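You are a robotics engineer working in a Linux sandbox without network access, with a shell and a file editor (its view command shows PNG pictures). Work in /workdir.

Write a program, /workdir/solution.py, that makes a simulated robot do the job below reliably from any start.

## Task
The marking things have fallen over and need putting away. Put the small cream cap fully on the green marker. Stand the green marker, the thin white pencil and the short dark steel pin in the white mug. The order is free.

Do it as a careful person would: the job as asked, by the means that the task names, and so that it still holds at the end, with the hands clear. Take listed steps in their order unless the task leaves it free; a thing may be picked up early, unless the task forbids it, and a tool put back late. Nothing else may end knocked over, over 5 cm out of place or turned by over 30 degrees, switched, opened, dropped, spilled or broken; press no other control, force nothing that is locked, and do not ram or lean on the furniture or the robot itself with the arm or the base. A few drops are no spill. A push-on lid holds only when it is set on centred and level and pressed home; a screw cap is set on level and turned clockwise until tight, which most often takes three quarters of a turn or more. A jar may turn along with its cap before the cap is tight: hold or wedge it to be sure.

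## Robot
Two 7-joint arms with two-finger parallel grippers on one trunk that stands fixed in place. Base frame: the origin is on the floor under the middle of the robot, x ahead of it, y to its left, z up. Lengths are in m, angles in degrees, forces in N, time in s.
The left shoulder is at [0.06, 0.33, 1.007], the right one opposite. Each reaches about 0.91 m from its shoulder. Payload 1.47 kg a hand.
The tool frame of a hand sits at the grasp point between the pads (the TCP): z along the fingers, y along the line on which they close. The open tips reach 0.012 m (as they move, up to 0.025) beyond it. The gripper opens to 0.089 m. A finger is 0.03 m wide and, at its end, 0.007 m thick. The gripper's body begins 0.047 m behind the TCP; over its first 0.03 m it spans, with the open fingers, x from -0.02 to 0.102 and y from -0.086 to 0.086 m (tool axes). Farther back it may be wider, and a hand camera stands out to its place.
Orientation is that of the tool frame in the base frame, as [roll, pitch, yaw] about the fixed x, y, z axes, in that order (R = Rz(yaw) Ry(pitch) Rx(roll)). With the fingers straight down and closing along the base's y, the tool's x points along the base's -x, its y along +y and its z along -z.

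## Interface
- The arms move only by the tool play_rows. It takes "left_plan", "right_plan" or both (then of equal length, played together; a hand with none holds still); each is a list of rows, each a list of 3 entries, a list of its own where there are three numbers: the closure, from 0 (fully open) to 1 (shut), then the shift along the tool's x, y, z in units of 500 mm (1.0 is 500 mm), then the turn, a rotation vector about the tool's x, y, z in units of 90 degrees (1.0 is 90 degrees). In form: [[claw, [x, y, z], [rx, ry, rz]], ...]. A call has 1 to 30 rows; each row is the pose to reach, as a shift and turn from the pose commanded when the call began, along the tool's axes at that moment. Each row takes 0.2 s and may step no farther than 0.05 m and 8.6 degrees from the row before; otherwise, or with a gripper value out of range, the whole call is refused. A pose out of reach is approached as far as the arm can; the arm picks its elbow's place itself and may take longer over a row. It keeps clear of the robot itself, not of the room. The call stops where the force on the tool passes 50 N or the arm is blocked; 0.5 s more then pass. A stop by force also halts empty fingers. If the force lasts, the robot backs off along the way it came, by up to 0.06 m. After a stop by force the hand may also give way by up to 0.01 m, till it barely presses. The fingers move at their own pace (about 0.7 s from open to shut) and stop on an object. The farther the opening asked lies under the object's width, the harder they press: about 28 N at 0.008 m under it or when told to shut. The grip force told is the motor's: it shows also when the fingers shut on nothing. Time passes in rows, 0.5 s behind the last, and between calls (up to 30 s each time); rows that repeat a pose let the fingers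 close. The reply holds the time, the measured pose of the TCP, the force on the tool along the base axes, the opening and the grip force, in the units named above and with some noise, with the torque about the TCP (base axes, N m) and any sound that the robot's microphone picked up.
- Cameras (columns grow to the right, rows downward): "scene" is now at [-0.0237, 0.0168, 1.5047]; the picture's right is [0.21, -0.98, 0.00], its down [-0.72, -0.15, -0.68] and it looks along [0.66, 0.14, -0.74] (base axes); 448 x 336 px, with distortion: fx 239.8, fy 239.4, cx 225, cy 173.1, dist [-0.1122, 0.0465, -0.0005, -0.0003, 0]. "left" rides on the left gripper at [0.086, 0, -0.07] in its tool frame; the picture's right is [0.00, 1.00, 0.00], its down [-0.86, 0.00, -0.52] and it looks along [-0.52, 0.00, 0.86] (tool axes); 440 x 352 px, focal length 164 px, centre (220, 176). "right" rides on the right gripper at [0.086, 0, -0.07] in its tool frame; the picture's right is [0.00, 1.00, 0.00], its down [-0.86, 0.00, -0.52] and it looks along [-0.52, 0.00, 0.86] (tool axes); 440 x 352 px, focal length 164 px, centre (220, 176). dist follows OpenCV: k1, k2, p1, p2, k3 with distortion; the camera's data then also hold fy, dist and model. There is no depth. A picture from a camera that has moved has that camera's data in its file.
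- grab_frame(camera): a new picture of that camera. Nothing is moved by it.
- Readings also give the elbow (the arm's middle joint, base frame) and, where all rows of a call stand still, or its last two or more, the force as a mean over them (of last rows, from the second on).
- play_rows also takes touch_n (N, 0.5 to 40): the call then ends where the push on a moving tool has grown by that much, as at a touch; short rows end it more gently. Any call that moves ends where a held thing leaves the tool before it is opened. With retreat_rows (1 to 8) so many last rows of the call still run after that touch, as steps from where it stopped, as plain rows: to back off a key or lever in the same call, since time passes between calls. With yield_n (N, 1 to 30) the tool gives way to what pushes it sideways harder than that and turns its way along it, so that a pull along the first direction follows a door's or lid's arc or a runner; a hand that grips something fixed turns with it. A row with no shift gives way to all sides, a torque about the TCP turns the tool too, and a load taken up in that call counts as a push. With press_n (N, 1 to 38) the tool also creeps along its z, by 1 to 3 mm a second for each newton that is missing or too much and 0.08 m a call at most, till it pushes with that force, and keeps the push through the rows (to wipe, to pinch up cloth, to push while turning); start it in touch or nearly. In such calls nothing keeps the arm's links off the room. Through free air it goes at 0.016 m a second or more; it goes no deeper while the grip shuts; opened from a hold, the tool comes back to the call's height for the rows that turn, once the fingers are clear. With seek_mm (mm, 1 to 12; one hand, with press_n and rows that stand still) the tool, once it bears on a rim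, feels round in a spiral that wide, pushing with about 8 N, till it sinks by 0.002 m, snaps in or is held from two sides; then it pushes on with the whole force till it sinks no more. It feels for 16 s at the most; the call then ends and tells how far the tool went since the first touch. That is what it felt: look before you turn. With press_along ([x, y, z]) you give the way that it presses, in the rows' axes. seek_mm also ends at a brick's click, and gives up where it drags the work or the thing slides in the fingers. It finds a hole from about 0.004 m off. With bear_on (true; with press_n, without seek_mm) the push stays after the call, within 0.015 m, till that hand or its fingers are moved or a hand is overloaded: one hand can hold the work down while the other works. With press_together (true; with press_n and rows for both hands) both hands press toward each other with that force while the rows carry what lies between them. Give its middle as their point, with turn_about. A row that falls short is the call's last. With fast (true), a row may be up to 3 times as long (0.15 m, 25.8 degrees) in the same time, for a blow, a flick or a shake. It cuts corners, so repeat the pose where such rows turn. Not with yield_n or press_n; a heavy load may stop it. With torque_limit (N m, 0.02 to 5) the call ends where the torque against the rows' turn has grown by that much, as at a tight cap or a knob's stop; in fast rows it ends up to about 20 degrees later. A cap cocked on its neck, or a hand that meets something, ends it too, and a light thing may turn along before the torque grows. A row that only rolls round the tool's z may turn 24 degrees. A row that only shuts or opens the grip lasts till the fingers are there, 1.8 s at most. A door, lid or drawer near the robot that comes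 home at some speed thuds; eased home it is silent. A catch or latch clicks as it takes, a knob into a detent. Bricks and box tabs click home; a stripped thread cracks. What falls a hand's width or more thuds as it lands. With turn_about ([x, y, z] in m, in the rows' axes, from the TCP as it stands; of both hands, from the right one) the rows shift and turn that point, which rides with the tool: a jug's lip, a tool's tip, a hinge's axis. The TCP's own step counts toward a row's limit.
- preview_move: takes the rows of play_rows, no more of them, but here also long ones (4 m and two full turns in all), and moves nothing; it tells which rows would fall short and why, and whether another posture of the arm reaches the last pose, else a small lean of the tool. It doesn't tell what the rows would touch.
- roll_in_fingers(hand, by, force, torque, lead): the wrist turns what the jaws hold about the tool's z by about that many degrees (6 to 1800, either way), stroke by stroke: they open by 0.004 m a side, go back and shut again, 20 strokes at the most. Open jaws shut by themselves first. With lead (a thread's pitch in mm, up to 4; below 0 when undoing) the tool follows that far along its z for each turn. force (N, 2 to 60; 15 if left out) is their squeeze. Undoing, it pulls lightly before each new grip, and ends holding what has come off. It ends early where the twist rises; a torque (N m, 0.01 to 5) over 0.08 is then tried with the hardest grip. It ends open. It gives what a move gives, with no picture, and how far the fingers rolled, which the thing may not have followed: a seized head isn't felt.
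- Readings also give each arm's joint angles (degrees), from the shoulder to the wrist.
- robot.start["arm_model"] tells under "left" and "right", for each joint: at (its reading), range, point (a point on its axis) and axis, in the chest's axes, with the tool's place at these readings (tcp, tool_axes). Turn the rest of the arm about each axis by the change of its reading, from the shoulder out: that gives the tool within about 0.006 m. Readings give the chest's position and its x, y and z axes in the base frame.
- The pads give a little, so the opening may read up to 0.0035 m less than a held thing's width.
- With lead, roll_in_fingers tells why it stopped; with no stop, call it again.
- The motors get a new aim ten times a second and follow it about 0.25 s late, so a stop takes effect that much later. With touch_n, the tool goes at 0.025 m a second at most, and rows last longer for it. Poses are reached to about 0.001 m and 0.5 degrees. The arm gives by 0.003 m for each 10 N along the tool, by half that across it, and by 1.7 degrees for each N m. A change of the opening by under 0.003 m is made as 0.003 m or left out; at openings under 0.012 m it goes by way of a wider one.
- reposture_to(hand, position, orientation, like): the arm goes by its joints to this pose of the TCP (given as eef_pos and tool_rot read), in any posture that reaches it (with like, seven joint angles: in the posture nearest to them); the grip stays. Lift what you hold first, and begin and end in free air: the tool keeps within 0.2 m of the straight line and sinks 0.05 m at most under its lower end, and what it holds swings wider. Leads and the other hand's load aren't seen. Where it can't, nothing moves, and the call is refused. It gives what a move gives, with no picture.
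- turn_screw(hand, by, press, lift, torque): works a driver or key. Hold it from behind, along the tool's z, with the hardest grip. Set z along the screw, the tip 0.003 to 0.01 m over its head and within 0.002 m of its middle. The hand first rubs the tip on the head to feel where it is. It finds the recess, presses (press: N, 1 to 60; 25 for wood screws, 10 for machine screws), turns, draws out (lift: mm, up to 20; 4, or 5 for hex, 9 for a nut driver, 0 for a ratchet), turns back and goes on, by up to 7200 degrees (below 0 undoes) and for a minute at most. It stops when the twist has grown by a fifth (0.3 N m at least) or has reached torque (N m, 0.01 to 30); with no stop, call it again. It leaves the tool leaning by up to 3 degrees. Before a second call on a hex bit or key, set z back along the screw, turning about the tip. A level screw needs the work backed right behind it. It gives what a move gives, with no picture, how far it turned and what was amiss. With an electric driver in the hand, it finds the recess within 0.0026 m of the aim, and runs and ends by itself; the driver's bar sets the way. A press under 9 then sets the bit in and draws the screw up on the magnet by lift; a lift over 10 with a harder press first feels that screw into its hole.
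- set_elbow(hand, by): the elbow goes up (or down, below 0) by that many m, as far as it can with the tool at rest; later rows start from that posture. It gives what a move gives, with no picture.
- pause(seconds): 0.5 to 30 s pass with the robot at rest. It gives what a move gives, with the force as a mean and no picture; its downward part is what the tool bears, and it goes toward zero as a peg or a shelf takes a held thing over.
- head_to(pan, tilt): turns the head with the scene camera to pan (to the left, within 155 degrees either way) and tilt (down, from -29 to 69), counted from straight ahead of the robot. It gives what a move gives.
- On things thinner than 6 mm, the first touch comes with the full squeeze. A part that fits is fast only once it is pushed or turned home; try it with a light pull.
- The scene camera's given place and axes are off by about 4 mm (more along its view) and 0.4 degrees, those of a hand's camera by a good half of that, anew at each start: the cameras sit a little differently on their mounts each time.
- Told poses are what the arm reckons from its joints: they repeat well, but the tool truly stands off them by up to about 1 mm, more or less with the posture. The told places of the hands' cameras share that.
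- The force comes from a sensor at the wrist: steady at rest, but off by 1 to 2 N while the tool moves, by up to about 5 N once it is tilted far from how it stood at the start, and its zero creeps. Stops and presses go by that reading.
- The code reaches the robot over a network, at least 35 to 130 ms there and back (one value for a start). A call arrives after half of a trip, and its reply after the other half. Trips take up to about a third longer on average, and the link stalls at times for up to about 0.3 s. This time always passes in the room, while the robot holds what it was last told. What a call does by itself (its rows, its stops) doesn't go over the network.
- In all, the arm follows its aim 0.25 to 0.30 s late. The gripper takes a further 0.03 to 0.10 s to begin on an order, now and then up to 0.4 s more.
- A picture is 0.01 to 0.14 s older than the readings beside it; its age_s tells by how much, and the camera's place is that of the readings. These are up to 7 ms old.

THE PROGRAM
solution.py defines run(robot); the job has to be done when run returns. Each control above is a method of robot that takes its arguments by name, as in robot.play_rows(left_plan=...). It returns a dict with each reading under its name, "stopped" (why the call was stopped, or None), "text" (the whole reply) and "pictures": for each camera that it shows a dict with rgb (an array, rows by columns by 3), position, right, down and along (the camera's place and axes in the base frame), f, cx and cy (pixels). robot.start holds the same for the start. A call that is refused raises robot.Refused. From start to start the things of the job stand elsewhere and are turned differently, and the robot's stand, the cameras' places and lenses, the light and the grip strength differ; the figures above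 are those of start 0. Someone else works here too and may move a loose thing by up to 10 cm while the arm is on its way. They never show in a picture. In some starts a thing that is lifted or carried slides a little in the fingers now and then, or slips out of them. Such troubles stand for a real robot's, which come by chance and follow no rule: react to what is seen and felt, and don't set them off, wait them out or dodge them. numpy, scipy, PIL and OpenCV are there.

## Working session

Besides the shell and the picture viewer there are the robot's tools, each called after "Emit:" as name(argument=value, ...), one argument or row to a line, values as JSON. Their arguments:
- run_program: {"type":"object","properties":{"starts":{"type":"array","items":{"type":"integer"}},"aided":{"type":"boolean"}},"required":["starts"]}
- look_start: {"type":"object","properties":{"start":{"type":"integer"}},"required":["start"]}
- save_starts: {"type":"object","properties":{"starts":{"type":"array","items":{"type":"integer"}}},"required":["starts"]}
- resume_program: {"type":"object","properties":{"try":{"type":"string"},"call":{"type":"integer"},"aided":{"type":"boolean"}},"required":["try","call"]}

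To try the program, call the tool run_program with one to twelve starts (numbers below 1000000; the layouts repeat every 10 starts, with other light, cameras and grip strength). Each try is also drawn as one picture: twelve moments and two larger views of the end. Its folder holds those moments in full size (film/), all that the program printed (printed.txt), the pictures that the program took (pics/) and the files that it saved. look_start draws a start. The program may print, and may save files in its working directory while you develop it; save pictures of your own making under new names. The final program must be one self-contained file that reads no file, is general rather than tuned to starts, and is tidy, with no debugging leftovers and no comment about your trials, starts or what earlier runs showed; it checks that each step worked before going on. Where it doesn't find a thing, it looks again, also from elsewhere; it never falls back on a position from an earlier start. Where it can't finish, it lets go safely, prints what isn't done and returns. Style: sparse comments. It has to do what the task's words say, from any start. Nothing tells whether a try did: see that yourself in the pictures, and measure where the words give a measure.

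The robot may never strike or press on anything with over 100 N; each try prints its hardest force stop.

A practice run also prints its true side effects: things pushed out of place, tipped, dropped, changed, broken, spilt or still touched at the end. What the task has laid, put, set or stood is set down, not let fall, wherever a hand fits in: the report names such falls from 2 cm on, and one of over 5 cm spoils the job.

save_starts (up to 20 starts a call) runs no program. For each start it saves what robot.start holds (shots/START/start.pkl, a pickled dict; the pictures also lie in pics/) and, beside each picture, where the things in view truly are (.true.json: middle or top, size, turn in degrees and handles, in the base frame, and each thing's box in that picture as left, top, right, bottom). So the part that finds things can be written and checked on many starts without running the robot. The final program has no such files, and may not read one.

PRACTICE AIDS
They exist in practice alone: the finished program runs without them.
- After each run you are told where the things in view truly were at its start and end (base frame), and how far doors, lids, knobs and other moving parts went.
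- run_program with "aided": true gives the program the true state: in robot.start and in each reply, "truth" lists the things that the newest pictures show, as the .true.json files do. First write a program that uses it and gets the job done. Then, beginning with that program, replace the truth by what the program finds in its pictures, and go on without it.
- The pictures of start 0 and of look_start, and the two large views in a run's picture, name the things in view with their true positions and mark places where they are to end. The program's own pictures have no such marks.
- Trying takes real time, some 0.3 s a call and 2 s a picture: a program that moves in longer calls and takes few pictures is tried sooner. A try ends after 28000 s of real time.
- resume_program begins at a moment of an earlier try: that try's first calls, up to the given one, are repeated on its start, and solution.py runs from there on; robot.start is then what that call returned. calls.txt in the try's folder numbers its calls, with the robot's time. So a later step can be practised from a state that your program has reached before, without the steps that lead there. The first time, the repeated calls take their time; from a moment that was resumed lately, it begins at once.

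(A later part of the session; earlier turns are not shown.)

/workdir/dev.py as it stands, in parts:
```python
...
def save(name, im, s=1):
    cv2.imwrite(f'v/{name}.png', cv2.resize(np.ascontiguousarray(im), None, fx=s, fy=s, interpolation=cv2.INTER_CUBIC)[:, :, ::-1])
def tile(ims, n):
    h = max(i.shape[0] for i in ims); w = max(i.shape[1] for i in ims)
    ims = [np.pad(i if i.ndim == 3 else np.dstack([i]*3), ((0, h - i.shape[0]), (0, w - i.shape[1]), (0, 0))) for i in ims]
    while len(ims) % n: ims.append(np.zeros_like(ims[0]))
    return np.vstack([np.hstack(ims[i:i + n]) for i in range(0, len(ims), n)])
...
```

```bash
cd /workdir && ls && cat src/a_geometry.py src/b_arm.py
```

```text
dev.py
exp1.py
exp2.py
exp3.py
exp4.py
lib.py
pics
runs
shots
solution.py
src
start0
v
"""Caps the green marker and stands it, the pencil and the steel pin in the mug."""
from dataclasses import dataclass
from itertools import product

import cv2
import numpy as np
from scipy import ndimage, optimize
from scipy.spatial.transform import Rotation

X, Y, Z = np.eye(3)

OPEN = 0.089
TIP = 0.0248  # how far the nearly shut fingertips reach beyond the TCP
LENGTH = {"pin": 0.095, "pencil": 0.146, "marker": 0.141, "capped marker": 0.164, "cap": 0.055}
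RADIUS = {"pin": 0.005, "pencil": 0.0037, "marker": 0.0065, "capped marker": 0.0065, "cap": 0.007}
BARREL = (0.014, 0.109)  # the green part, from the marker's butt; the cap seats at its end
MUG_HEIGHT, MUG_FLOOR, MUG_INNER, MUG_OUTER, MUG_HANDLE = 0.080, 0.004, 0.038, 0.043, 0.076


def unit(v):
    return np.asarray(v, float) / np.linalg.norm(v)


def turn(axis, degrees):
    return Rotation.from_rotvec(unit(axis) * np.radians(degrees)).as_matrix()


def swing(a, b):
    """The smallest rotation that takes direction a to b."""
    axis = np.cross(a, b)
    if np.linalg.norm(axis) < 1e-9:
        return np.eye(3) if a @ b > 0 else turn(np.cross(a, [0.3, 0.5, 0.8]), 180)
    return turn(axis, angle(a, b))


def angle(a, b):
    return np.degrees(np.arctan2(np.linalg.norm(np.cross(a, b)), np.dot(a, b)))


def heading(v):
    return np.degrees(np.arctan2(v[1], v[0]))


def toward(degrees):
    return np.array([np.cos(np.radians(degrees)), np.sin(np.radians(degrees)), 0.0])


def flat(v):
    return np.asarray(v) * [1, 1, 0]


def aim(yaw, tilt=0.0):
    """Fingers down with the camera on the side `yaw`, then raised toward that side by `tilt`."""
    return turn(Z, yaw) @ turn(Y, -tilt) @ np.diag([1.0, -1.0, -1.0])


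@dataclass
class Pose:
    p: np.ndarray
    R: np.ndarray

    def moved(self, shift):
        return Pose(self.p + shift, self.R)

    def to_base(self, points):
        return points @ self.R.T + self.p


@dataclass
class Rod:
    """A thin thing. Its foot is the pencil's point, the marker's butt or the cap's mouth."""
    kind: str
    foot: np.ndarray
    up: np.ndarray

    def at(self, s):
        return self.foot + np.multiply.outer(s, self.up)

    @property
    def top(self):
        return self.at(LENGTH[self.kind])

    @property
    def middle(self):
        return self.at(LENGTH[self.kind] / 2)

    @property
    def upright(self):
        return abs(self.up[2]) > 0.7

    def points(self):
        return self.at(np.linspace(0, LENGTH[self.kind], 16))

    def flipped(self):
        return Rod(self.kind, self.top, -self.up)

    def in_tool(self, pose):
        return Rod(self.kind, pose.R.T @ (self.foot - pose.p), pose.R.T @ self.up)

    def in_base(self, pose):
        return Rod(self.kind, pose.to_base(self.foot), pose.R @ self.up)

    def distance(self, points):
        return segment_distance(points, self.foot, self.top) - RADIUS[self.kind]


def segment_distance(points, a, b):
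    t = np.clip((points - a) @ (b - a) / ((b - a) @ (b - a)), 0, 1)
    return np.linalg.norm(points - a - t[..., None] * (b - a), axis=-1)


def ring_distance(points, centre, inner, outer, height):
    """Distance to a tube that stands at `centre`."""
    d = points - centre
    r = np.hypot(d[..., 0], d[..., 1])
    side, above = np.maximum(r - outer, inner - r), d[..., 2] - height
    return np.hypot(np.maximum(side, 0), np.maximum(above, 0)) + np.minimum(np.maximum(side, above), 0)


def hand_boxes(opening):
    """The hand as boxes in its tool frame: (x from, x to, y from, y to, z from, z to)."""
    w = opening / 2
    tip = TIP if opening < 0.06 else 0.015
    boxes = [(-0.022, 0.022, -0.045, 0.045, -0.075, -0.047), (-0.038, 0.038, -0.052, 0.052, -0.2, -0.075),
             (0.03, 0.103, -0.016, 0.016, -0.1, -0.052)]
    for s in (-1, 1):
        boxes += [(-0.016, 0.016, s * w, s * (w + 0.008), tip - 0.025, tip),
                  (-0.016, 0.016, s * w, s * (w + 0.017), tip - 0.05, tip - 0.025),
                  (-0.02, 0.02, s * w / 2, s * (0.05 + 0.8 * w), -0.09, tip - 0.05)]
    return boxes


def hand_points(opening):
    points = []
    for box in hand_boxes(opening):
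        spans = [np.linspace(a, b, 2 + int(abs(b - a) / 0.022)) for a, b in zip(box[::2], box[1::2])]
        points += product(*spans)
    # The offset wrist joint may hang out to any side.
    points += [0.12 * toward(a) - 0.25 * Z for a in range(0, 360, 30)]
    return np.array(points)


class Setback(Exception):
    """A step did not work; look again and try anew."""


class Arm:
    def __init__(self, robot, state, side):
        self.robot, self.state, self.side = robot, state, side
        self.sign = 1 if side == "left" else -1
        self.shoulder = np.add(state["chest position"], robot.start["arm_model"][side]["point"][0])
        self.asked = self.read("opening")
        self.load = None
        self.heard = ""

    def read(self, name):
        return self.state[f"{self.side}_{name}"]

    @property
    def pose(self):
        R = Rotation.from_euler("xyz", self.read("tool_rot"), degrees=True).as_matrix()
        return Pose(np.array(self.read("eef_pos")), R)

    @property
    def held(self):
        return self.load.in_base(self.pose)

    def outline(self):
        points = hand_points(self.read("opening"))
        return points if self.load is None else np.vstack([points, self.load.points()])

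    def distance(self, points):
        pose = self.pose
        wrist = pose.to_base(-0.25 * Z)
        parts = [(pose.p, pose.to_base(-0.06 * Z), 0.03), (pose.to_base(-0.08 * Z), wrist, 0.06),
                 (pose.to_base(-0.08 * Z), pose.to_base(0.085 * X - 0.07 * Z), 0.025),
                 (wrist, np.array(self.read("elbow")), 0.06)]
        if self.load is not None:
            parts.append((self.held.foot, self.held.top, 0.008))
        return np.min([segment_distance(points, a, b) - r for a, b, r in parts], axis=0)

    def spare_reach(self, pose):
        z = pose.R[:, 2]
        d = pose.p - 0.247 * z - self.shoulder
        return 0.64 - np.hypot(d @ z, np.linalg.norm(np.cross(d, z)) - 0.076)

    def untwisted(self, p, z):
        """The orientation with the fingers along z and the last joint near the middle of its range."""
        R = aim(heading(p - self.shoulder), 45)
        return swing(R[:, 2], z) @ R

    def twist(self, pose):
        return heading(self.untwisted(pose.p, pose.R[:, 2]).T @ pose.R[:, 0])

    def strain(self, pose):
        """0 for an easy pose, 1 and more where the arm is unlikely to get."""
        outward = unit(flat(pose.p - self.shoulder))
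        return (max(0, 1 - self.spare_reach(pose) / 0.03) + max(0, abs(self.twist(pose)) - 140) / 25
                + max(0, angle(pose.R[:, 2], unit(outward - 1.5 * Z)) - 50) / 25)

    def line(self, a, b, step=0.035):
        """Poses from a to b, turning the way round that the last joint allows."""
        ta, tb = self.twist(a), self.twist(b)
        za, zb = a.R[:, 2], b.R[:, 2]
        tilt = Rotation.from_matrix(swing(za, zb)).as_rotvec()
        sweep = angle(za, zb) + abs(tb - ta + heading(a.p - self.shoulder) - heading(b.p - self.shoulder))
        n = int(np.ceil(max(np.linalg.norm(b.p - a.p) / step, sweep / 6.5, 1)))
        poses = []
        for t in np.linspace(0, 1, n + 1)[1:]:
            p = a.p + t * (b.p - a.p)
            z = Rotation.from_rotvec(t * tilt).apply(za)
            poses.append(Pose(p, self.untwisted(p, z) @ turn(Z, ta + t * (tb - ta))))
        return poses

    def play(self, poses, **options):
        """Runs through the poses; tells why the arm stopped early, or None."""
        start = self.pose
        rows, last = [], start
        for pose in poses:
            step = Rotation.from_matrix(last.R.T @ pose.R).as_rotvec()
            n = int(np.ceil(max(np.degrees(np.linalg.norm(step)) / 8, np.linalg.norm(pose.p - last.p) / 0.045, 1)))
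            rows += [Pose(last.p + (pose.p - last.p) * k / n, last.R @ Rotation.from_rotvec(step * k / n).as_matrix())
                     for k in range(1, n + 1)]
            last = pose
        turns = [Rotation.from_matrix(start.R.T @ r.R).as_rotvec(degrees=True) for r in rows[:30]]
        count = next((k for k, w in enumerate(turns) if np.linalg.norm(w) > 165), len(turns))
        stopped = self.send([(start.R.T @ (r.p - start.p), w) for r, w in zip(rows[:count], turns)], **options)
        if stopped or count == len(rows) or np.linalg.norm(self.pose.p - rows[count - 1].p) > 0.02:
            return stopped
        return self.play(rows[count:], **options)

    def send(self, rows, **options):
        closure = float(np.clip(1 - self.asked / OPEN, 0, 1))
        plan = [[closure, (np.asarray(d) / 0.5).tolist(), (np.asarray(w) / 90).tolist()] for d, w in rows]
        return self.take(self.robot.play_rows(**{f"{self.side}_plan": plan}, **options))

    def take(self, reply):
        self.state.update(reply)
        self.heard = str(reply.get("heard", ""))
        return reply["stopped"]

    def slide(self, shift, step=0.02, **options):
        """A straight move from the commanded pose."""
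        d = self.pose.R.T @ shift
        n = int(np.clip(np.ceil(np.linalg.norm(d) / step), 1, 30))
        return self.send([(d * k / n, np.zeros(3)) for k in range(1, n + 1)], **options)

    def settle(self, goal):
        for _ in range(2):
            pose = self.pose
            if np.linalg.norm(goal.p - pose.p) > 0.0008 or np.abs(goal.R - pose.R).max() > 0.01:
                self.play([goal])

    def grip(self, opening):
        self.asked = opening
        if opening > 0:
            self.load = None
        self.send([(np.zeros(3), np.zeros(3))] * 3)

    def holds(self, kind):
        return abs(self.read("opening") - 2 * RADIUS[kind]) < 0.0035
```

```bash
cd /workdir && cat src/d_job.py
```

```text
class Job:
    def __init__(self, robot):
        self.robot = robot
        self.state = dict(robot.start)
        self.left, self.right = self.arms = [Arm(robot, self.state, side) for side in ("left", "right")]
        self.table = None
        self.mug = None
        self.lying = {}
        self.stood = {}

    def other(self, arm):
        return self.right if arm is self.left else self.left

    # ---- free space and travel

    def clearance(self, points, skip=None):
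        """Distance to what is known to be there, the table aside."""
        found = [np.ones(points.shape[:-1])]
        found += [rod.distance(points) for rod in self.lying.values() if rod.kind != skip]
        if self.mug is not None:
            found.append(ring_distance(points, self.mug, MUG_INNER, MUG_OUTER, MUG_HEIGHT))
            found += [rod.in_base(Pose(self.mug, np.eye(3))).distance(points) for rod in self.stood.values()]
        return np.min(found, axis=0)

    def leeway(self, points):
        """Distance to the space round the mug that its handle or what leans in it may take up."""
        if self.mug is None:
            return np.ones(points.shape[:-1])
        height = max([0.07] + [LENGTH[kind] + MUG_FLOOR for kind in self.stood])
        return ring_distance(points, self.mug, -1, MUG_HANDLE, height)

    def room(self, arm, poses):
        outline = arm.outline()
        points = np.array([pose.to_base(outline) for pose in poses])
        return np.array([self.clearance(points).min(1), self.leeway(points).min(1) + 0.005,
                         points[..., 2].min(1) - self.table, self.other(arm).distance(points).min(1)])

    def route(self, arm, goal):
        """The lowest way to the goal that keeps clear of everything."""
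        start = arm.pose
        wanted = np.minimum(self.room(arm, [start, goal]).min(1) - 0.002, 0.02)[:, None]
        ways = [[start, goal]]
        for lift, back in product(np.arange(0, 0.2, 0.03), (0, 0.08)):
            height = max(start.p[2], goal.p[2]) + lift
            vias = [Pose(flat(end.p) + height * Z - back * unit(flat(end.p - arm.shoulder)), end.R)
                    for end in (start, goal)]
            ways.append([start] + vias + [goal])
        best = None
        for way in ways:
            legs = [(a, b) for a, b in zip(way, way[1:]) if np.linalg.norm(a.p - b.p) > 0.001 or a.R is not b.R]
            dense = [pose for a, b in legs for pose in arm.line(a, b, 0.012)] or [goal]
            lack = (wanted - self.room(arm, dense)).max()
            lack = max(lack, min(0, arm.spare_reach(goal), arm.spare_reach(start)) - min(map(arm.spare_reach, dense)))
            if best is None or lack < best[0]:
                best = lack, [pose for a, b in legs for pose in arm.line(a, b)] or [goal]
            if lack <= 1e-6:
                break
        return best[1]

    def check_loads(self):
        for arm in self.arms:
            if arm.load is not None and not arm.holds(arm.load.kind):
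                kind, arm.load = arm.load.kind, None
                raise Setback(f"the {kind} slipped out of the {arm.side} hand")

    def go(self, arm, goal):
        for attempt in range(3):
            stopped = arm.play(self.route(arm, goal))
            self.check_loads()
            pose = arm.pose
            if np.linalg.norm(pose.p - goal.p) < 0.006 and np.abs(pose.R - goal.R).max() < 0.05:
                return
            if stopped and "force" in stopped:
                break
            if attempt == 0:
                self.unwind(arm)
        raise Setback(f"the {arm.side} hand did not get there ({stopped or 'out of reach'})")

    def rest_pose(self, arm):
        return Pose(np.array([0.42, arm.sign * 0.33, max(1.1, self.table + 0.23)]), aim(-arm.sign * 20, 25))

    def unwind(self, arm):
        """Brings the joints back to an easy posture, in free air."""
        rest = self.rest_pose(arm)
        arm.play(self.route(arm, Pose(rest.p + 0.05 * Z, arm.pose.R)))
        try:
            arm.take(self.robot.reposture_to(
                hand=arm.side, position=(rest.p + 0.05 * Z).tolist(), like=[0, -25, 0, 115, 0, 65, 0],
                orientation=Rotation.from_matrix(rest.R).as_euler("xyz", degrees=True).tolist()))
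        except self.robot.Refused:
            pass
        self.check_loads()

    # ---- picking up

    def grasp_cost(self, arm, rod, pose, opening):
        points = pose.to_base(hand_points(opening))
        hard = self.clearance(points, skip=rod.kind).min()
        return (max(arm.strain(pose), arm.strain(pose.moved(0.03 * Z))) + max(0, 1.25 - hard / 0.008)
                + 0.3 * np.clip(1 - self.leeway(points).min() / 0.01, 0, 2)
                + 0.3 * np.linalg.norm(pose.p - arm.shoulder))

    def lying_grasps(self, rod, places, arms, either_end):
        """Grasps from above, with the camera on the side of the end that is to go up."""
        for (flip, one), s, arm in product(enumerate([rod, rod.flipped()][:1 + either_end]), places, arms):
            pose = Pose(flat(one.at(s)) + (self.table + TIP + 0.001) * Z, aim(heading(one.up)))
            cost = self.grasp_cost(arm, one, pose, 0.034) + 0.4 * flip + 3 * abs(s - places[0])
            yield cost, arm, one, pose

    def standing_grasps(self, rod, arms):
        for yaw, tilt, arm in product(range(0, 360, 15), (0, 20), arms):
            R = aim(yaw, tilt)
            pose = Pose(flat(rod.foot) + (self.table + 0.035) * Z - 0.018 * R[:, 2], R)
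            yield self.grasp_cost(arm, rod, pose, 0.04) + tilt / 50 + abs(yaw - 90) / 900, arm, rod, pose

    def grasps(self, rod, arms=None):
        if rod.upright:
            return list(self.standing_grasps(rod, arms or [self.right]))
        if rod.kind == "cap":
            return list(self.lying_grasps(rod, [0.04], arms or [self.right], False))
        if rod.kind == "marker":
            return list(self.lying_grasps(rod, [0.06, 0.05, 0.04], arms or [self.left], False))
        places = {"pin": [0.091], "pencil": [0.12, 0.11], "capped marker": [0.13, 0.115]}[rod.kind]
        return list(self.lying_grasps(rod, places, arms or self.arms, True))

    def pick(self, kind):
        rod = self.find(kind)
        cost, arm, rod, pose = min(self.grasps(rod), key=lambda g: g[0])
        self.make_way(self.other(arm))
        rod = self.inspect(arm, rod)
        cost, arm, rod, pose = min(self.grasps(rod, [arm]), key=lambda g: g[0])
        print("pick", kind, arm.side, round(cost, 2))
        arm.grip(0.04 if rod.upright else 0.034)
        self.go(arm, pose.moved((0.04 if rod.upright else 0.03) * Z))
        self.confirm(arm, rod)
        if rod.upright:
            blocked = arm.play(arm.line(arm.pose, pose, 0.005), touch_n=3)
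        else:
            blocked = arm.play(arm.line(arm.pose, pose.moved(0.004 * Z), 0.005), touch_n=4)
            if not blocked and arm.slide(-0.012 * Z, 0.001, touch_n=3):
                self.table = arm.pose.p[2] - TIP
                arm.slide(0.0009 * Z)
        if not blocked:
            arm.grip(0)
        if blocked or not arm.holds(kind):
            arm.grip(0.04)
            arm.slide(0.06 * Z)
            raise Setback(f"the {kind} was not where the fingers closed")
        arm.load = rod.in_tool(arm.pose)
        arm.load.foot[1] = arm.load.up[1] = 0
        del self.lying[kind]
        arm.slide(0.03 * Z, 0.008)
        self.check_loads()
        return arm

    def make_way(self, arm):
        if arm.load is None:
            self.go(arm, self.rest_pose(arm))

    # ---- standing things in the mug

    def stances(self, arm, avoid):
        """Ways to set the held thing down in the mug so that it leans steeply against the rim."""
        load = arm.load
        lean = LEAN[load.kind]
        depth = MUG_HEIGHT - MUG_FLOOR
        out = MUG_INNER - RADIUS[load.kind] - GAP[load.kind] - depth * np.tan(np.radians(lean))
        outline = hand_points(2 * RADIUS[load.kind] + 0.008)
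        for side in range(0, 360, 15):
            up = turn(Z, side) @ turn(Y, lean) @ Z
            rod = Rod(load.kind, out * toward(side) + MUG_FLOOR * Z, up)
            apart = min([0.025] + [o.distance(rod.points()).min() for o in self.stood.values()])
            cost = (0.025 - apart) / 0.012 + sum(angle(toward(side), flat(a.up)) < 40 for a in avoid)
            for roll in range(0, 360, 15):
                R = turn(up, roll) @ swing(load.up, up)
                pose = Pose(self.mug + rod.foot - R @ load.foot, R)
                strain = max(arm.strain(pose), arm.strain(pose.moved(0.1 * Z)))
                if strain < 1.5:
                    points = pose.to_base(outline)
                    yield (cost + strain + max(0, 1 - self.clearance(points).min() / 0.008)
                           + max(0, 1 - (points[:, 2].min() - self.table) / 0.03)
                           + abs(arm.twist(pose)) / 300 + 0.5 * R[2, 2]), rod, pose

    def stand(self, arm):
        kind, avoid = arm.load.kind, []
        self.watch_mug(self.other(arm))
        for _ in range(6):
            mug = self.mug
            cost, rod, pose = min(self.stances(arm, avoid), key=lambda s: s[0])
            print("stand", kind, round(cost, 2), round(heading(rod.up)), np.round(pose.R[:, 2], 2), "out", np.round(rod.foot, 3))
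            above = pose.moved((MUG_HEIGHT + 0.025) * Z)
            self.go(arm, above)
            self.watch_mug(self.other(arm))
            if np.linalg.norm(self.mug - mug) > 0.005:
                continue
            pose = pose.moved(self.mug - mug)
            arm.settle(above.moved(self.mug - mug))
            touched = arm.play(arm.line(arm.pose, pose.moved(0.012 * Z), 0.004), touch_n=3)
            touched = touched or arm.slide(-0.025 * Z, 0.001, touch_n=2.5)
            self.check_loads()
            print("floor", arm.pose.p[2] - pose.p[2], touched)
            if touched and arm.pose.p[2] - pose.p[2] < 0.015:
                break
            avoid.append(rod)
            arm.play(arm.line(arm.pose, above, 0.015))
        else:
            raise Setback(f"found no way down into the mug for the {kind}")
        arm.grip(arm.read("opening") + 0.008)
        self.stood[kind] = rod
        back = -arm.pose.R[:, 2]
        arm.slide(0.035 * unit(back + 0.4 * Z), 0.007)
        arm.slide(0.05 * unit(back + 0.6 * Z))

    # ---- capping

    def cap_marker(self):
        left, right = self.left, self.right
        if right.load is None:
            self.pick("cap")
        if left.load is None:
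            self.pick("marker")
        R = aim(-60, 65)
        station = Pose(self.spot + 0.02 * Z - R @ left.load.foot, R)
        self.go(left, station)
        marker = left.held
        axis = marker.up
        self.go(right, self.over(marker, 0.03))
        right.settle(self.over(marker, 0.008))
        self.look(left), self.look(right)
        touched = right.slide(-0.036 * axis, 0.003, touch_n=4)
        for _ in range(14):
            right.slide(-0.003 * axis)
            force = np.dot(right.read("wrist_force"), axis)
            if "snap" in right.heard or force > 28:
                break
        print("snap", right.heard, force, touched)
        if "snap" not in right.heard:
            raise Setback("no snap")
        for _ in range(14):
            if np.dot(np.subtract(right.read("wrist_force"), self.zero), axis) < 2:
                break
            right.slide(0.002 * axis)
        cap = right.held
        capped = Rod("capped marker", cap.at(-BARREL[1]), cap.up)
        right.grip(0.026)
        middle = cap.at(0.04)
        R = right.pose.R @ turn(Y, 45)
        about = [Pose(middle - 0.014 * r[:, 2], r) for r in (right.pose.R @ turn(Y, a) for a in np.linspace(0, 45, 8))]
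        right.play(about)
        right.grip(0)
        right.load = capped.in_tool(right.pose)
        left.grip(0.03)
        left.slide(-0.06 * left.pose.R[:, 2])
        self.check_loads()

    def over(self, marker, gap):
        """The right hand's pose that holds the cap in line over the marker's tip, the two hands closing crosswise."""
        load, arm = self.right.load, self.right
        self.zero = arm.read("wrist_force")
        side = unit(np.cross(marker.up, self.left.pose.R[:, 1]))
        own = np.column_stack([load.up, Y, np.cross(load.up, Y)])
        options = []
        for y in (side, -side):
            R = np.column_stack([marker.up, y, np.cross(marker.up, y)]) @ own.T
            options.append(Pose(marker.top + gap * marker.up - R @ load.foot, R))
        return min(options, key=lambda pose: arm.strain(pose) + abs(arm.twist(pose)) / 300)

    def run(self):
        self.survey()
        self.spot = flat(np.mean([rod.middle for rod in self.lying.values() if rod.kind != "cap"], axis=0)) + self.table * Z
        for kind in ("pin", "pencil", "capped marker"):
            for _ in range(4):
                try:
                    if kind == "capped marker" and not self.capped():
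                        self.cap_marker()
                    arm = next((a for a in self.arms if a.load and a.load.kind == kind), None) or self.pick(kind)
                    self.stand(arm)
                    break
                except Setback as why:
                    print("SETBACK", why)
        for arm in self.arms:
            self.go(arm, self.rest_pose(arm))
        self.final_look()
```

```bash
cd /workdir && cat src/e_aided.py dev.py; ls runs runs/009_start1 shots shots/0
```

```text
import pickle, os
rng = np.random.default_rng()
LEAN = {"pin": float(rng.choice([12, 19])), "pencil": float(rng.choice([5, 8, 11])), "capped marker": float(rng.choice([5, 8, 11]))}
GAP = {"pin": 0.005, "pencil": float(rng.choice([0.001, 0.003])), "capped marker": float(rng.choice([0.001, 0.003]))}
NAMES = {"pin": "steel pin", "pencil": "mechanical pencil", "marker": "timber marker", "cap": "marker cap", "capped marker": "timber marker"}

class Aided(Job):
    n = 0
    def T(self):
        return self.robot.T
    def look(self, arm, tag='x'):
        rep = self.robot.grab_frame(camera=arm.side)
        self.n += 1
        pickle.dump(dict(pic=rep['pictures'][arm.side], side=arm.side, truth=dict(self.T()), state={k: v for k, v in self.state.items() if k not in ('pictures', 'truth', 'text', 'arm_model')}), open(f'p{self.n:02d}_{tag}.pkl', 'wb'))
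    def true_rod(self, kind):
        t = self.T()[NAMES[kind]]
        up = toward(t['yaw'] + 90) if t['tilt'] > 45 else Z
        L = LENGTH['marker' if kind == 'capped marker' else kind]
        return Rod(kind, np.array(t['centre']) - up * L / 2, up)
    def true_mug(self):
        t = self.T()['water mug']
        self.mug = flat(t['centre']) - 0.016 * toward(t['yaw']) + 0.87 * Z
    def survey(self):
        print(LEAN, GAP)
        self.table = 0.87
        for arm in self.arms: self.go(arm, self.rest_pose(arm))
        for arm, y in ((self.left, 0.14), (self.right, -0.14)):
            self.go(arm, Pose(np.array([0.46, y, 1.11]), aim(-arm.sign * 10, 20))); self.look(arm, 'survey')
        for k in ('pin', 'pencil', 'marker', 'cap'): self.lying[k] = self.true_rod(k)
        self.true_mug()
    def find(self, kind):
        self.robot.grab_frame(camera='scene')
        self.lying[kind] = self.true_rod(kind); self.true_mug()
        return self.lying[kind]
    def inspect(self, arm, rod):
        arm.grip(OPEN)
        yaw = 90 if rod.upright else heading(rod.up)
        self.go(arm, Pose(flat(rod.middle) - (0.0 if rod.upright else 0.05) * toward(yaw) + (self.table + (0.09 if rod.upright else 0.11)) * Z, aim(yaw)))
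        self.look(arm, 'inspect_' + rod.kind)
        self.lying[rod.kind] = self.true_rod(rod.kind)
        return self.lying[rod.kind]
    def confirm(self, arm, rod):
        self.look(arm, 'confirm_' + rod.kind)
        if np.linalg.norm(self.true_rod(rod.kind).middle - rod.middle) > 0.004:
            raise Setback('moved')
    def watch_mug(self, arm):
        d = toward(heading(self.mug - arm.shoulder) - arm.sign * 35)
        R = aim(heading(d), 70)
        cam = self.mug - 0.24 * d + 0.25 * Z
        goal = Pose(cam - R @ [0.086, 0, -0.07], R)
        if np.linalg.norm(goal.p - arm.pose.p) > 0.02:
            arm.grip(OPEN); self.go(arm, goal)
        self.look(arm, 'watch'); self.true_mug()
    def capped(self):
        T = self.T()
        return abs(np.linalg.norm(np.subtract(T['timber marker']['centre'], T['marker cap']['centre'])) - 0.066) < 0.002
    def final_look(self):
        self.watch_mug(self.left)
        self.robot.pause(seconds=10)
        self.look(self.left, 'final')
        print('FINAL', LEAN, GAP, {k: (v['tilt'], v['foot_top_z']) for k, v in self.T().items()})

class Spy:
    def __init__(s, robot):
        s._r = robot; s.start = robot.start; s.Refused = robot.Refused; s.T = {t['name']: t for t in robot.start.get('truth', [])}; s.job = None; s.rel = {}; s.k = 0
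    def __getattr__(s, name):
        def call(**kw):
            rep = getattr(s._r, name)(**kw); s.k += 1
            new = {t['name']: t for t in rep.get('truth', [])}
            if rep.get('heard') or (rep['stopped'] and 'as much as was asked' not in rep['stopped']): print(f'  [{s.k}] heard', rep.get('heard'), 'stop', rep['stopped'])
            held = {}
            for arm in s.job.arms:
                if arm.load is not None and 'time_s' in rep and arm.side + '_eef_pos' in rep:
                    held[NAMES[arm.load.kind]] = Pose(np.array(rep[arm.side + '_eef_pos']), Rotation.from_euler('xyz', rep[arm.side + '_tool_rot'], degrees=True).as_matrix()), arm
                    if arm.load.kind == 'capped marker': held['marker cap'] = held['timber marker']
            for n, t in new.items():
                if n in held:
                    pose, arm = held[n]
                    r = pose.R.T @ (np.array(t['centre']) - pose.p); key = (n, arm.side, arm.load.kind)
                    if key not in s.rel or np.linalg.norm(r - s.rel[key]) > 0.002:
                        print(f'  [{s.k}] in hand', n, arm.side, np.round(r * 1000, 1), 'tilt', t['tilt'], 'expected', round(angle(pose.R @ arm.load.up, Z)), 'op', rep[arm.side + '_opening']); s.rel[key] = r
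                elif n in s.T and np.linalg.norm(np.subtract(t['centre'], s.T[n]['centre'])) > 0.0025 and not any(a.load and NAMES[a.load.kind] == n for a in s.job.arms):
                    print(f'  [{s.k}] MOVED', n, s.T[n]['centre'], '->', t['centre'], 'yaw', s.T[n]['yaw'], t['yaw'], 'tilt', s.T[n]['tilt'], t['tilt'], 'tcp', rep.get('left_eef_pos'), rep.get('right_eef_pos'))
            s.T.update(new)
            return rep
        return call

def run(robot):
    spy = Spy(robot); job = Aided(spy); spy.job = job
    job.run()
import pickle, cv2, numpy as np
def L(run, n): return pickle.load(open(f'runs/{run}/{n}.pkl','rb'))
def proj(p, X):
    d = np.asarray(X) - p['position']
    z = d @ p['along']
    return np.stack([p['cx'] + p['f'] * (d @ p['right']) / z, p['cy'] + p['f'] * (d @ p['down']) / z], -1)
def ray(p, u, v):
    return p['along'] + p['right'] * (u - p['cx']) / p['f'] + p['down'] * (v - p['cy']) / p['f']
def plane(p, o, ex, ey, w, h, res):
    a, b = np.meshgrid(np.arange(w) * res, np.arange(h) * res)
    X = np.asarray(o) + a[..., None] * np.asarray(ex) + b[..., None] * np.asarray(ey)
    uv = proj(p, X).astype(np.float32)
    return cv2.remap(p['rgb'], uv[..., 0], uv[..., 1], cv2.INTER_CUBIC)
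def save(name, im, s=1):
    cv2.imwrite(f'v/{name}.png', cv2.resize(np.ascontiguousarray(im), None, fx=s, fy=s, interpolation=cv2.INTER_CUBIC)[:, :, ::-1])
def tile(ims, n):
    h = max(i.shape[0] for i in ims); w = max(i.shape[1] for i in ims)
    ims = [np.pad(i if i.ndim == 3 else np.dstack([i]*3), ((0, h - i.shape[0]), (0, w - i.shape[1]), (0, 0))) for i in ims]
    while len(ims) % n: ims.append(np.zeros_like(ims[0]))
    return np.vstack([np.hstack(ims[i:i + n]) for i in range(0, len(ims), n)])
from scipy.spatial.transform import Rotation as Rot
AM = pickle.load(open('/workdir/shots/0/start.pkl','rb'))['arm_model']
def fk(side, q):
    m = AM[side]; R = np.eye(3); t = np.zeros(3); pts = []; axes = []
    for i in range(7):
        a = np.array(m['axis'][i]); p = np.array(m['point'][i])
        pts.append(R @ p + t); axes.append(R @ a)
        Ri = Rot.from_rotvec(a / np.linalg.norm(a) * np.radians(q[i] - m['at'][i])).as_matrix()
        t = t + R @ (p - Ri @ p); R = R @ Ri
    pts.append(R @ np.array(m['tcp']) + t)
    return np.array(pts) + [0, 0, 1.007], np.array(axes)
runs:
002_start0
003_start0
004_start0
005_start0
006_start0
007_start0
008_start0
009_start1
009_start10
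009_start11
009_start12
009_start2
009_start3
009_start4
009_start5
009_start6
009_start7
009_start8
009_start9

runs/009_start1:
calls.txt
film
film.png
p01_survey.pkl
p02_survey.pkl
p03_inspect_pin.pkl
p04_confirm_pin.pkl
p05_watch.pkl
p06_watch.pkl
p07_inspect_pencil.pkl
p08_confirm_pencil.pkl
p09_watch.pkl
p10_watch.pkl
p11_inspect_cap.pkl
p12_confirm_cap.pkl
p13_inspect_marker.pkl
p14_confirm_marker.pkl
p15_inspect_marker.pkl
p16_confirm_marker.pkl
p17_x.pkl
p18_x.pkl
p19_x.pkl
p20_x.pkl
p21_x.pkl
p22_x.pkl
p23_watch.pkl
p24_final.pkl
pics
printed.txt
solution.py

shots:
0
1
10
11
12
13
14
15
16
17
18
19
2
3
4
5
6
7
8
9

shots/0:
pics
start.pkl
```

```bash
cd /workdir && cat > t1.py <<'E'
from dev import *
import glob
ims=[]
for f in sorted(glob.glob('runs/009_start3/p*.pkl')):
    d=pickle.load(open(f,'rb')); im=d['pic']['rgb'].copy()
    cv2.putText(im,f.split('/')[-1][:-4]+' '+d['side'],(5,15),0,0.5,(255,0,0),1)
    ims.append(im)
save('all3',tile(ims,4))
print(len(ims)); print(d['pic'].keys())
E
python t1.py; cat runs/009_start7/printed.txt | cut -c1-260
```

```text
20
dict_keys(['position', 'right', 'down', 'along', 'f', 'cx', 'cy', 'age_s', 'rgb'])
{'pin': 19.0, 'pencil': 8.0, 'capped marker': 11.0} {'pin': 0.005, 'pencil': 0.001, 'capped marker': 0.001}
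pick pin left 0.58
  [14] MOVED steel pin [0.548, -0.06, 0.875] -> [0.52, 0.001, 0.875] yaw -90.0 101.0 tilt 90 90 tcp [0.5049, -0.0586, 0.9251] [0.4206, -0.3291, 1.0998]
  [15] MOVED steel pin [0.52, 0.001, 0.875] -> [0.518, 0.01, 0.875] yaw 101.0 101.0 tilt 90 90 tcp None None
SETBACK moved
pick pin left 0.6
  [28] in hand steel pin left [-43.6   0.2  21.1] tilt 90 expected 90 op 0.0099
stand pin 0.43 0 [ 0.95 -0.   -0.33] out [0.002 0.    0.004]
  [32] heard None stop stopped in row 5 (left hand): the held thing left the tool; the commanded pose is now the measured one
  [32] in hand steel pin left [ 66.2   1.9 182.8] tilt 90 expected 90 op 0.0
SETBACK the pin slipped out of the left hand
pick pin left 0.14
  [44] heard None stop stopped in row 4 (left hand): the held thing left the tool; the commanded pose is now the measured one
  [44] in hand steel pin left [-42.    0.2  43.3] tilt 90 expected 90 op 0.0
SETBACK the pin slipped out of the left hand
pick pin left 0.14
  [56] in hand steel pin left [-42.7   0.9  12.1] tilt 90 expected 90 op 0.0099
stand pin 1.05 -15 [ 0.95 -0.06 -0.31] out [ 0.002 -0.     0.004]
  [60] in hand steel pin left [-42.4  -0.9  15.1] tilt 144 expected 37 op 0.0096
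  [66] MOVED water mug [0.741, 0.015, 0.91] -> [0.744, 0.013, 0.91] yaw 37.0 38.0 tilt 0 0 tcp [0.7465, -0.0018, 0.9657] [0.6302, -0.1732, 1.0139]
floor 0.002074597038608794 stopped in row 13 (left hand): the force on the tool changed by as much as was asked; the commanded pose now lies on the row's line, as far along as the tool got
  [67] MOVED water mug [0.744, 0.013, 0.91] -> [0.747, 0.012, 0.91] yaw 38.0 36.0 tilt 0 0 tcp [0.7465, -0.0017, 0.9657] [0.6302, -0.1732, 1.0139]
  [67] MOVED steel pin [0.748, 0.002, 0.921] -> [0.755, -0.001, 0.92] yaw -50.0 -53.0 tilt 163 157 tcp [0.7465, -0.0017, 0.9657] [0.6302, -0.1732, 1.0139]
pick pencil right 0.57
  [86] in hand mechanical pencil right [-47.1  -1.4  22.1] tilt 90 expected 90 op 0.0081
stand pencil 0.61 75 [ 0.79  0.6  -0.11] out [0.006 0.022 0.004]
floor 0.0006712960026173942 stopped in row 15 (right hand): the force on the tool changed by as much as was asked; the commanded pose now lies on the row's line, as far along as the tool got
pick cap right 0.17
  [108] in hand marker cap right [-0.2  0.1 25.1] tilt 0 expected 0 op 0.0148
pick marker left 0.16
  [120] in hand timber marker left [10.5 -0.3 19.1] tilt 90 expected 90 op 0.0128
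  [134] heard snap stop None
snap snap 9.782016566166726 None
  [145] in hand timber marker right [-54.9  -0.6  67.5] tilt 25 expected 25 op 0.0148
  [145] in hand marker cap right [-8.7  0.3 21. ] tilt 25 expected 25 op 0.0148
stand capped marker 0.74 135 [ 0.76  0.17 -0.63] out [-0.011  0.011  0.004]
floor -0.0010995287756634387 stopped in row 17 (right hand): the force on the tool changed by as much as was asked; the commanded pose now lies on the row's line, as far along as the tool got
  [156] MOVED marker cap [0.704, 0.032, 1.008] -> [0.702, 0.034, 1.008] yaw -159.0 -159.0 tilt 11 12 tcp [0.6347, 0.1809, 1.0149] [0.6926, 0.0312, 1.0284]
FINAL {'pin': 19.0, 'pencil': 8.0, 'capped marker': 11.0} {'pin': 0.005, 'pencil': 0.001, 'capped marker': 0.001} {'timber marker': (12, [0.874, 1.015]), 'water mug': (0, [0.87, 0.95]), 'mechanical pencil': (172, [0.874, 1.02]), 'steel pin': (156, [0.873, 0.96
```

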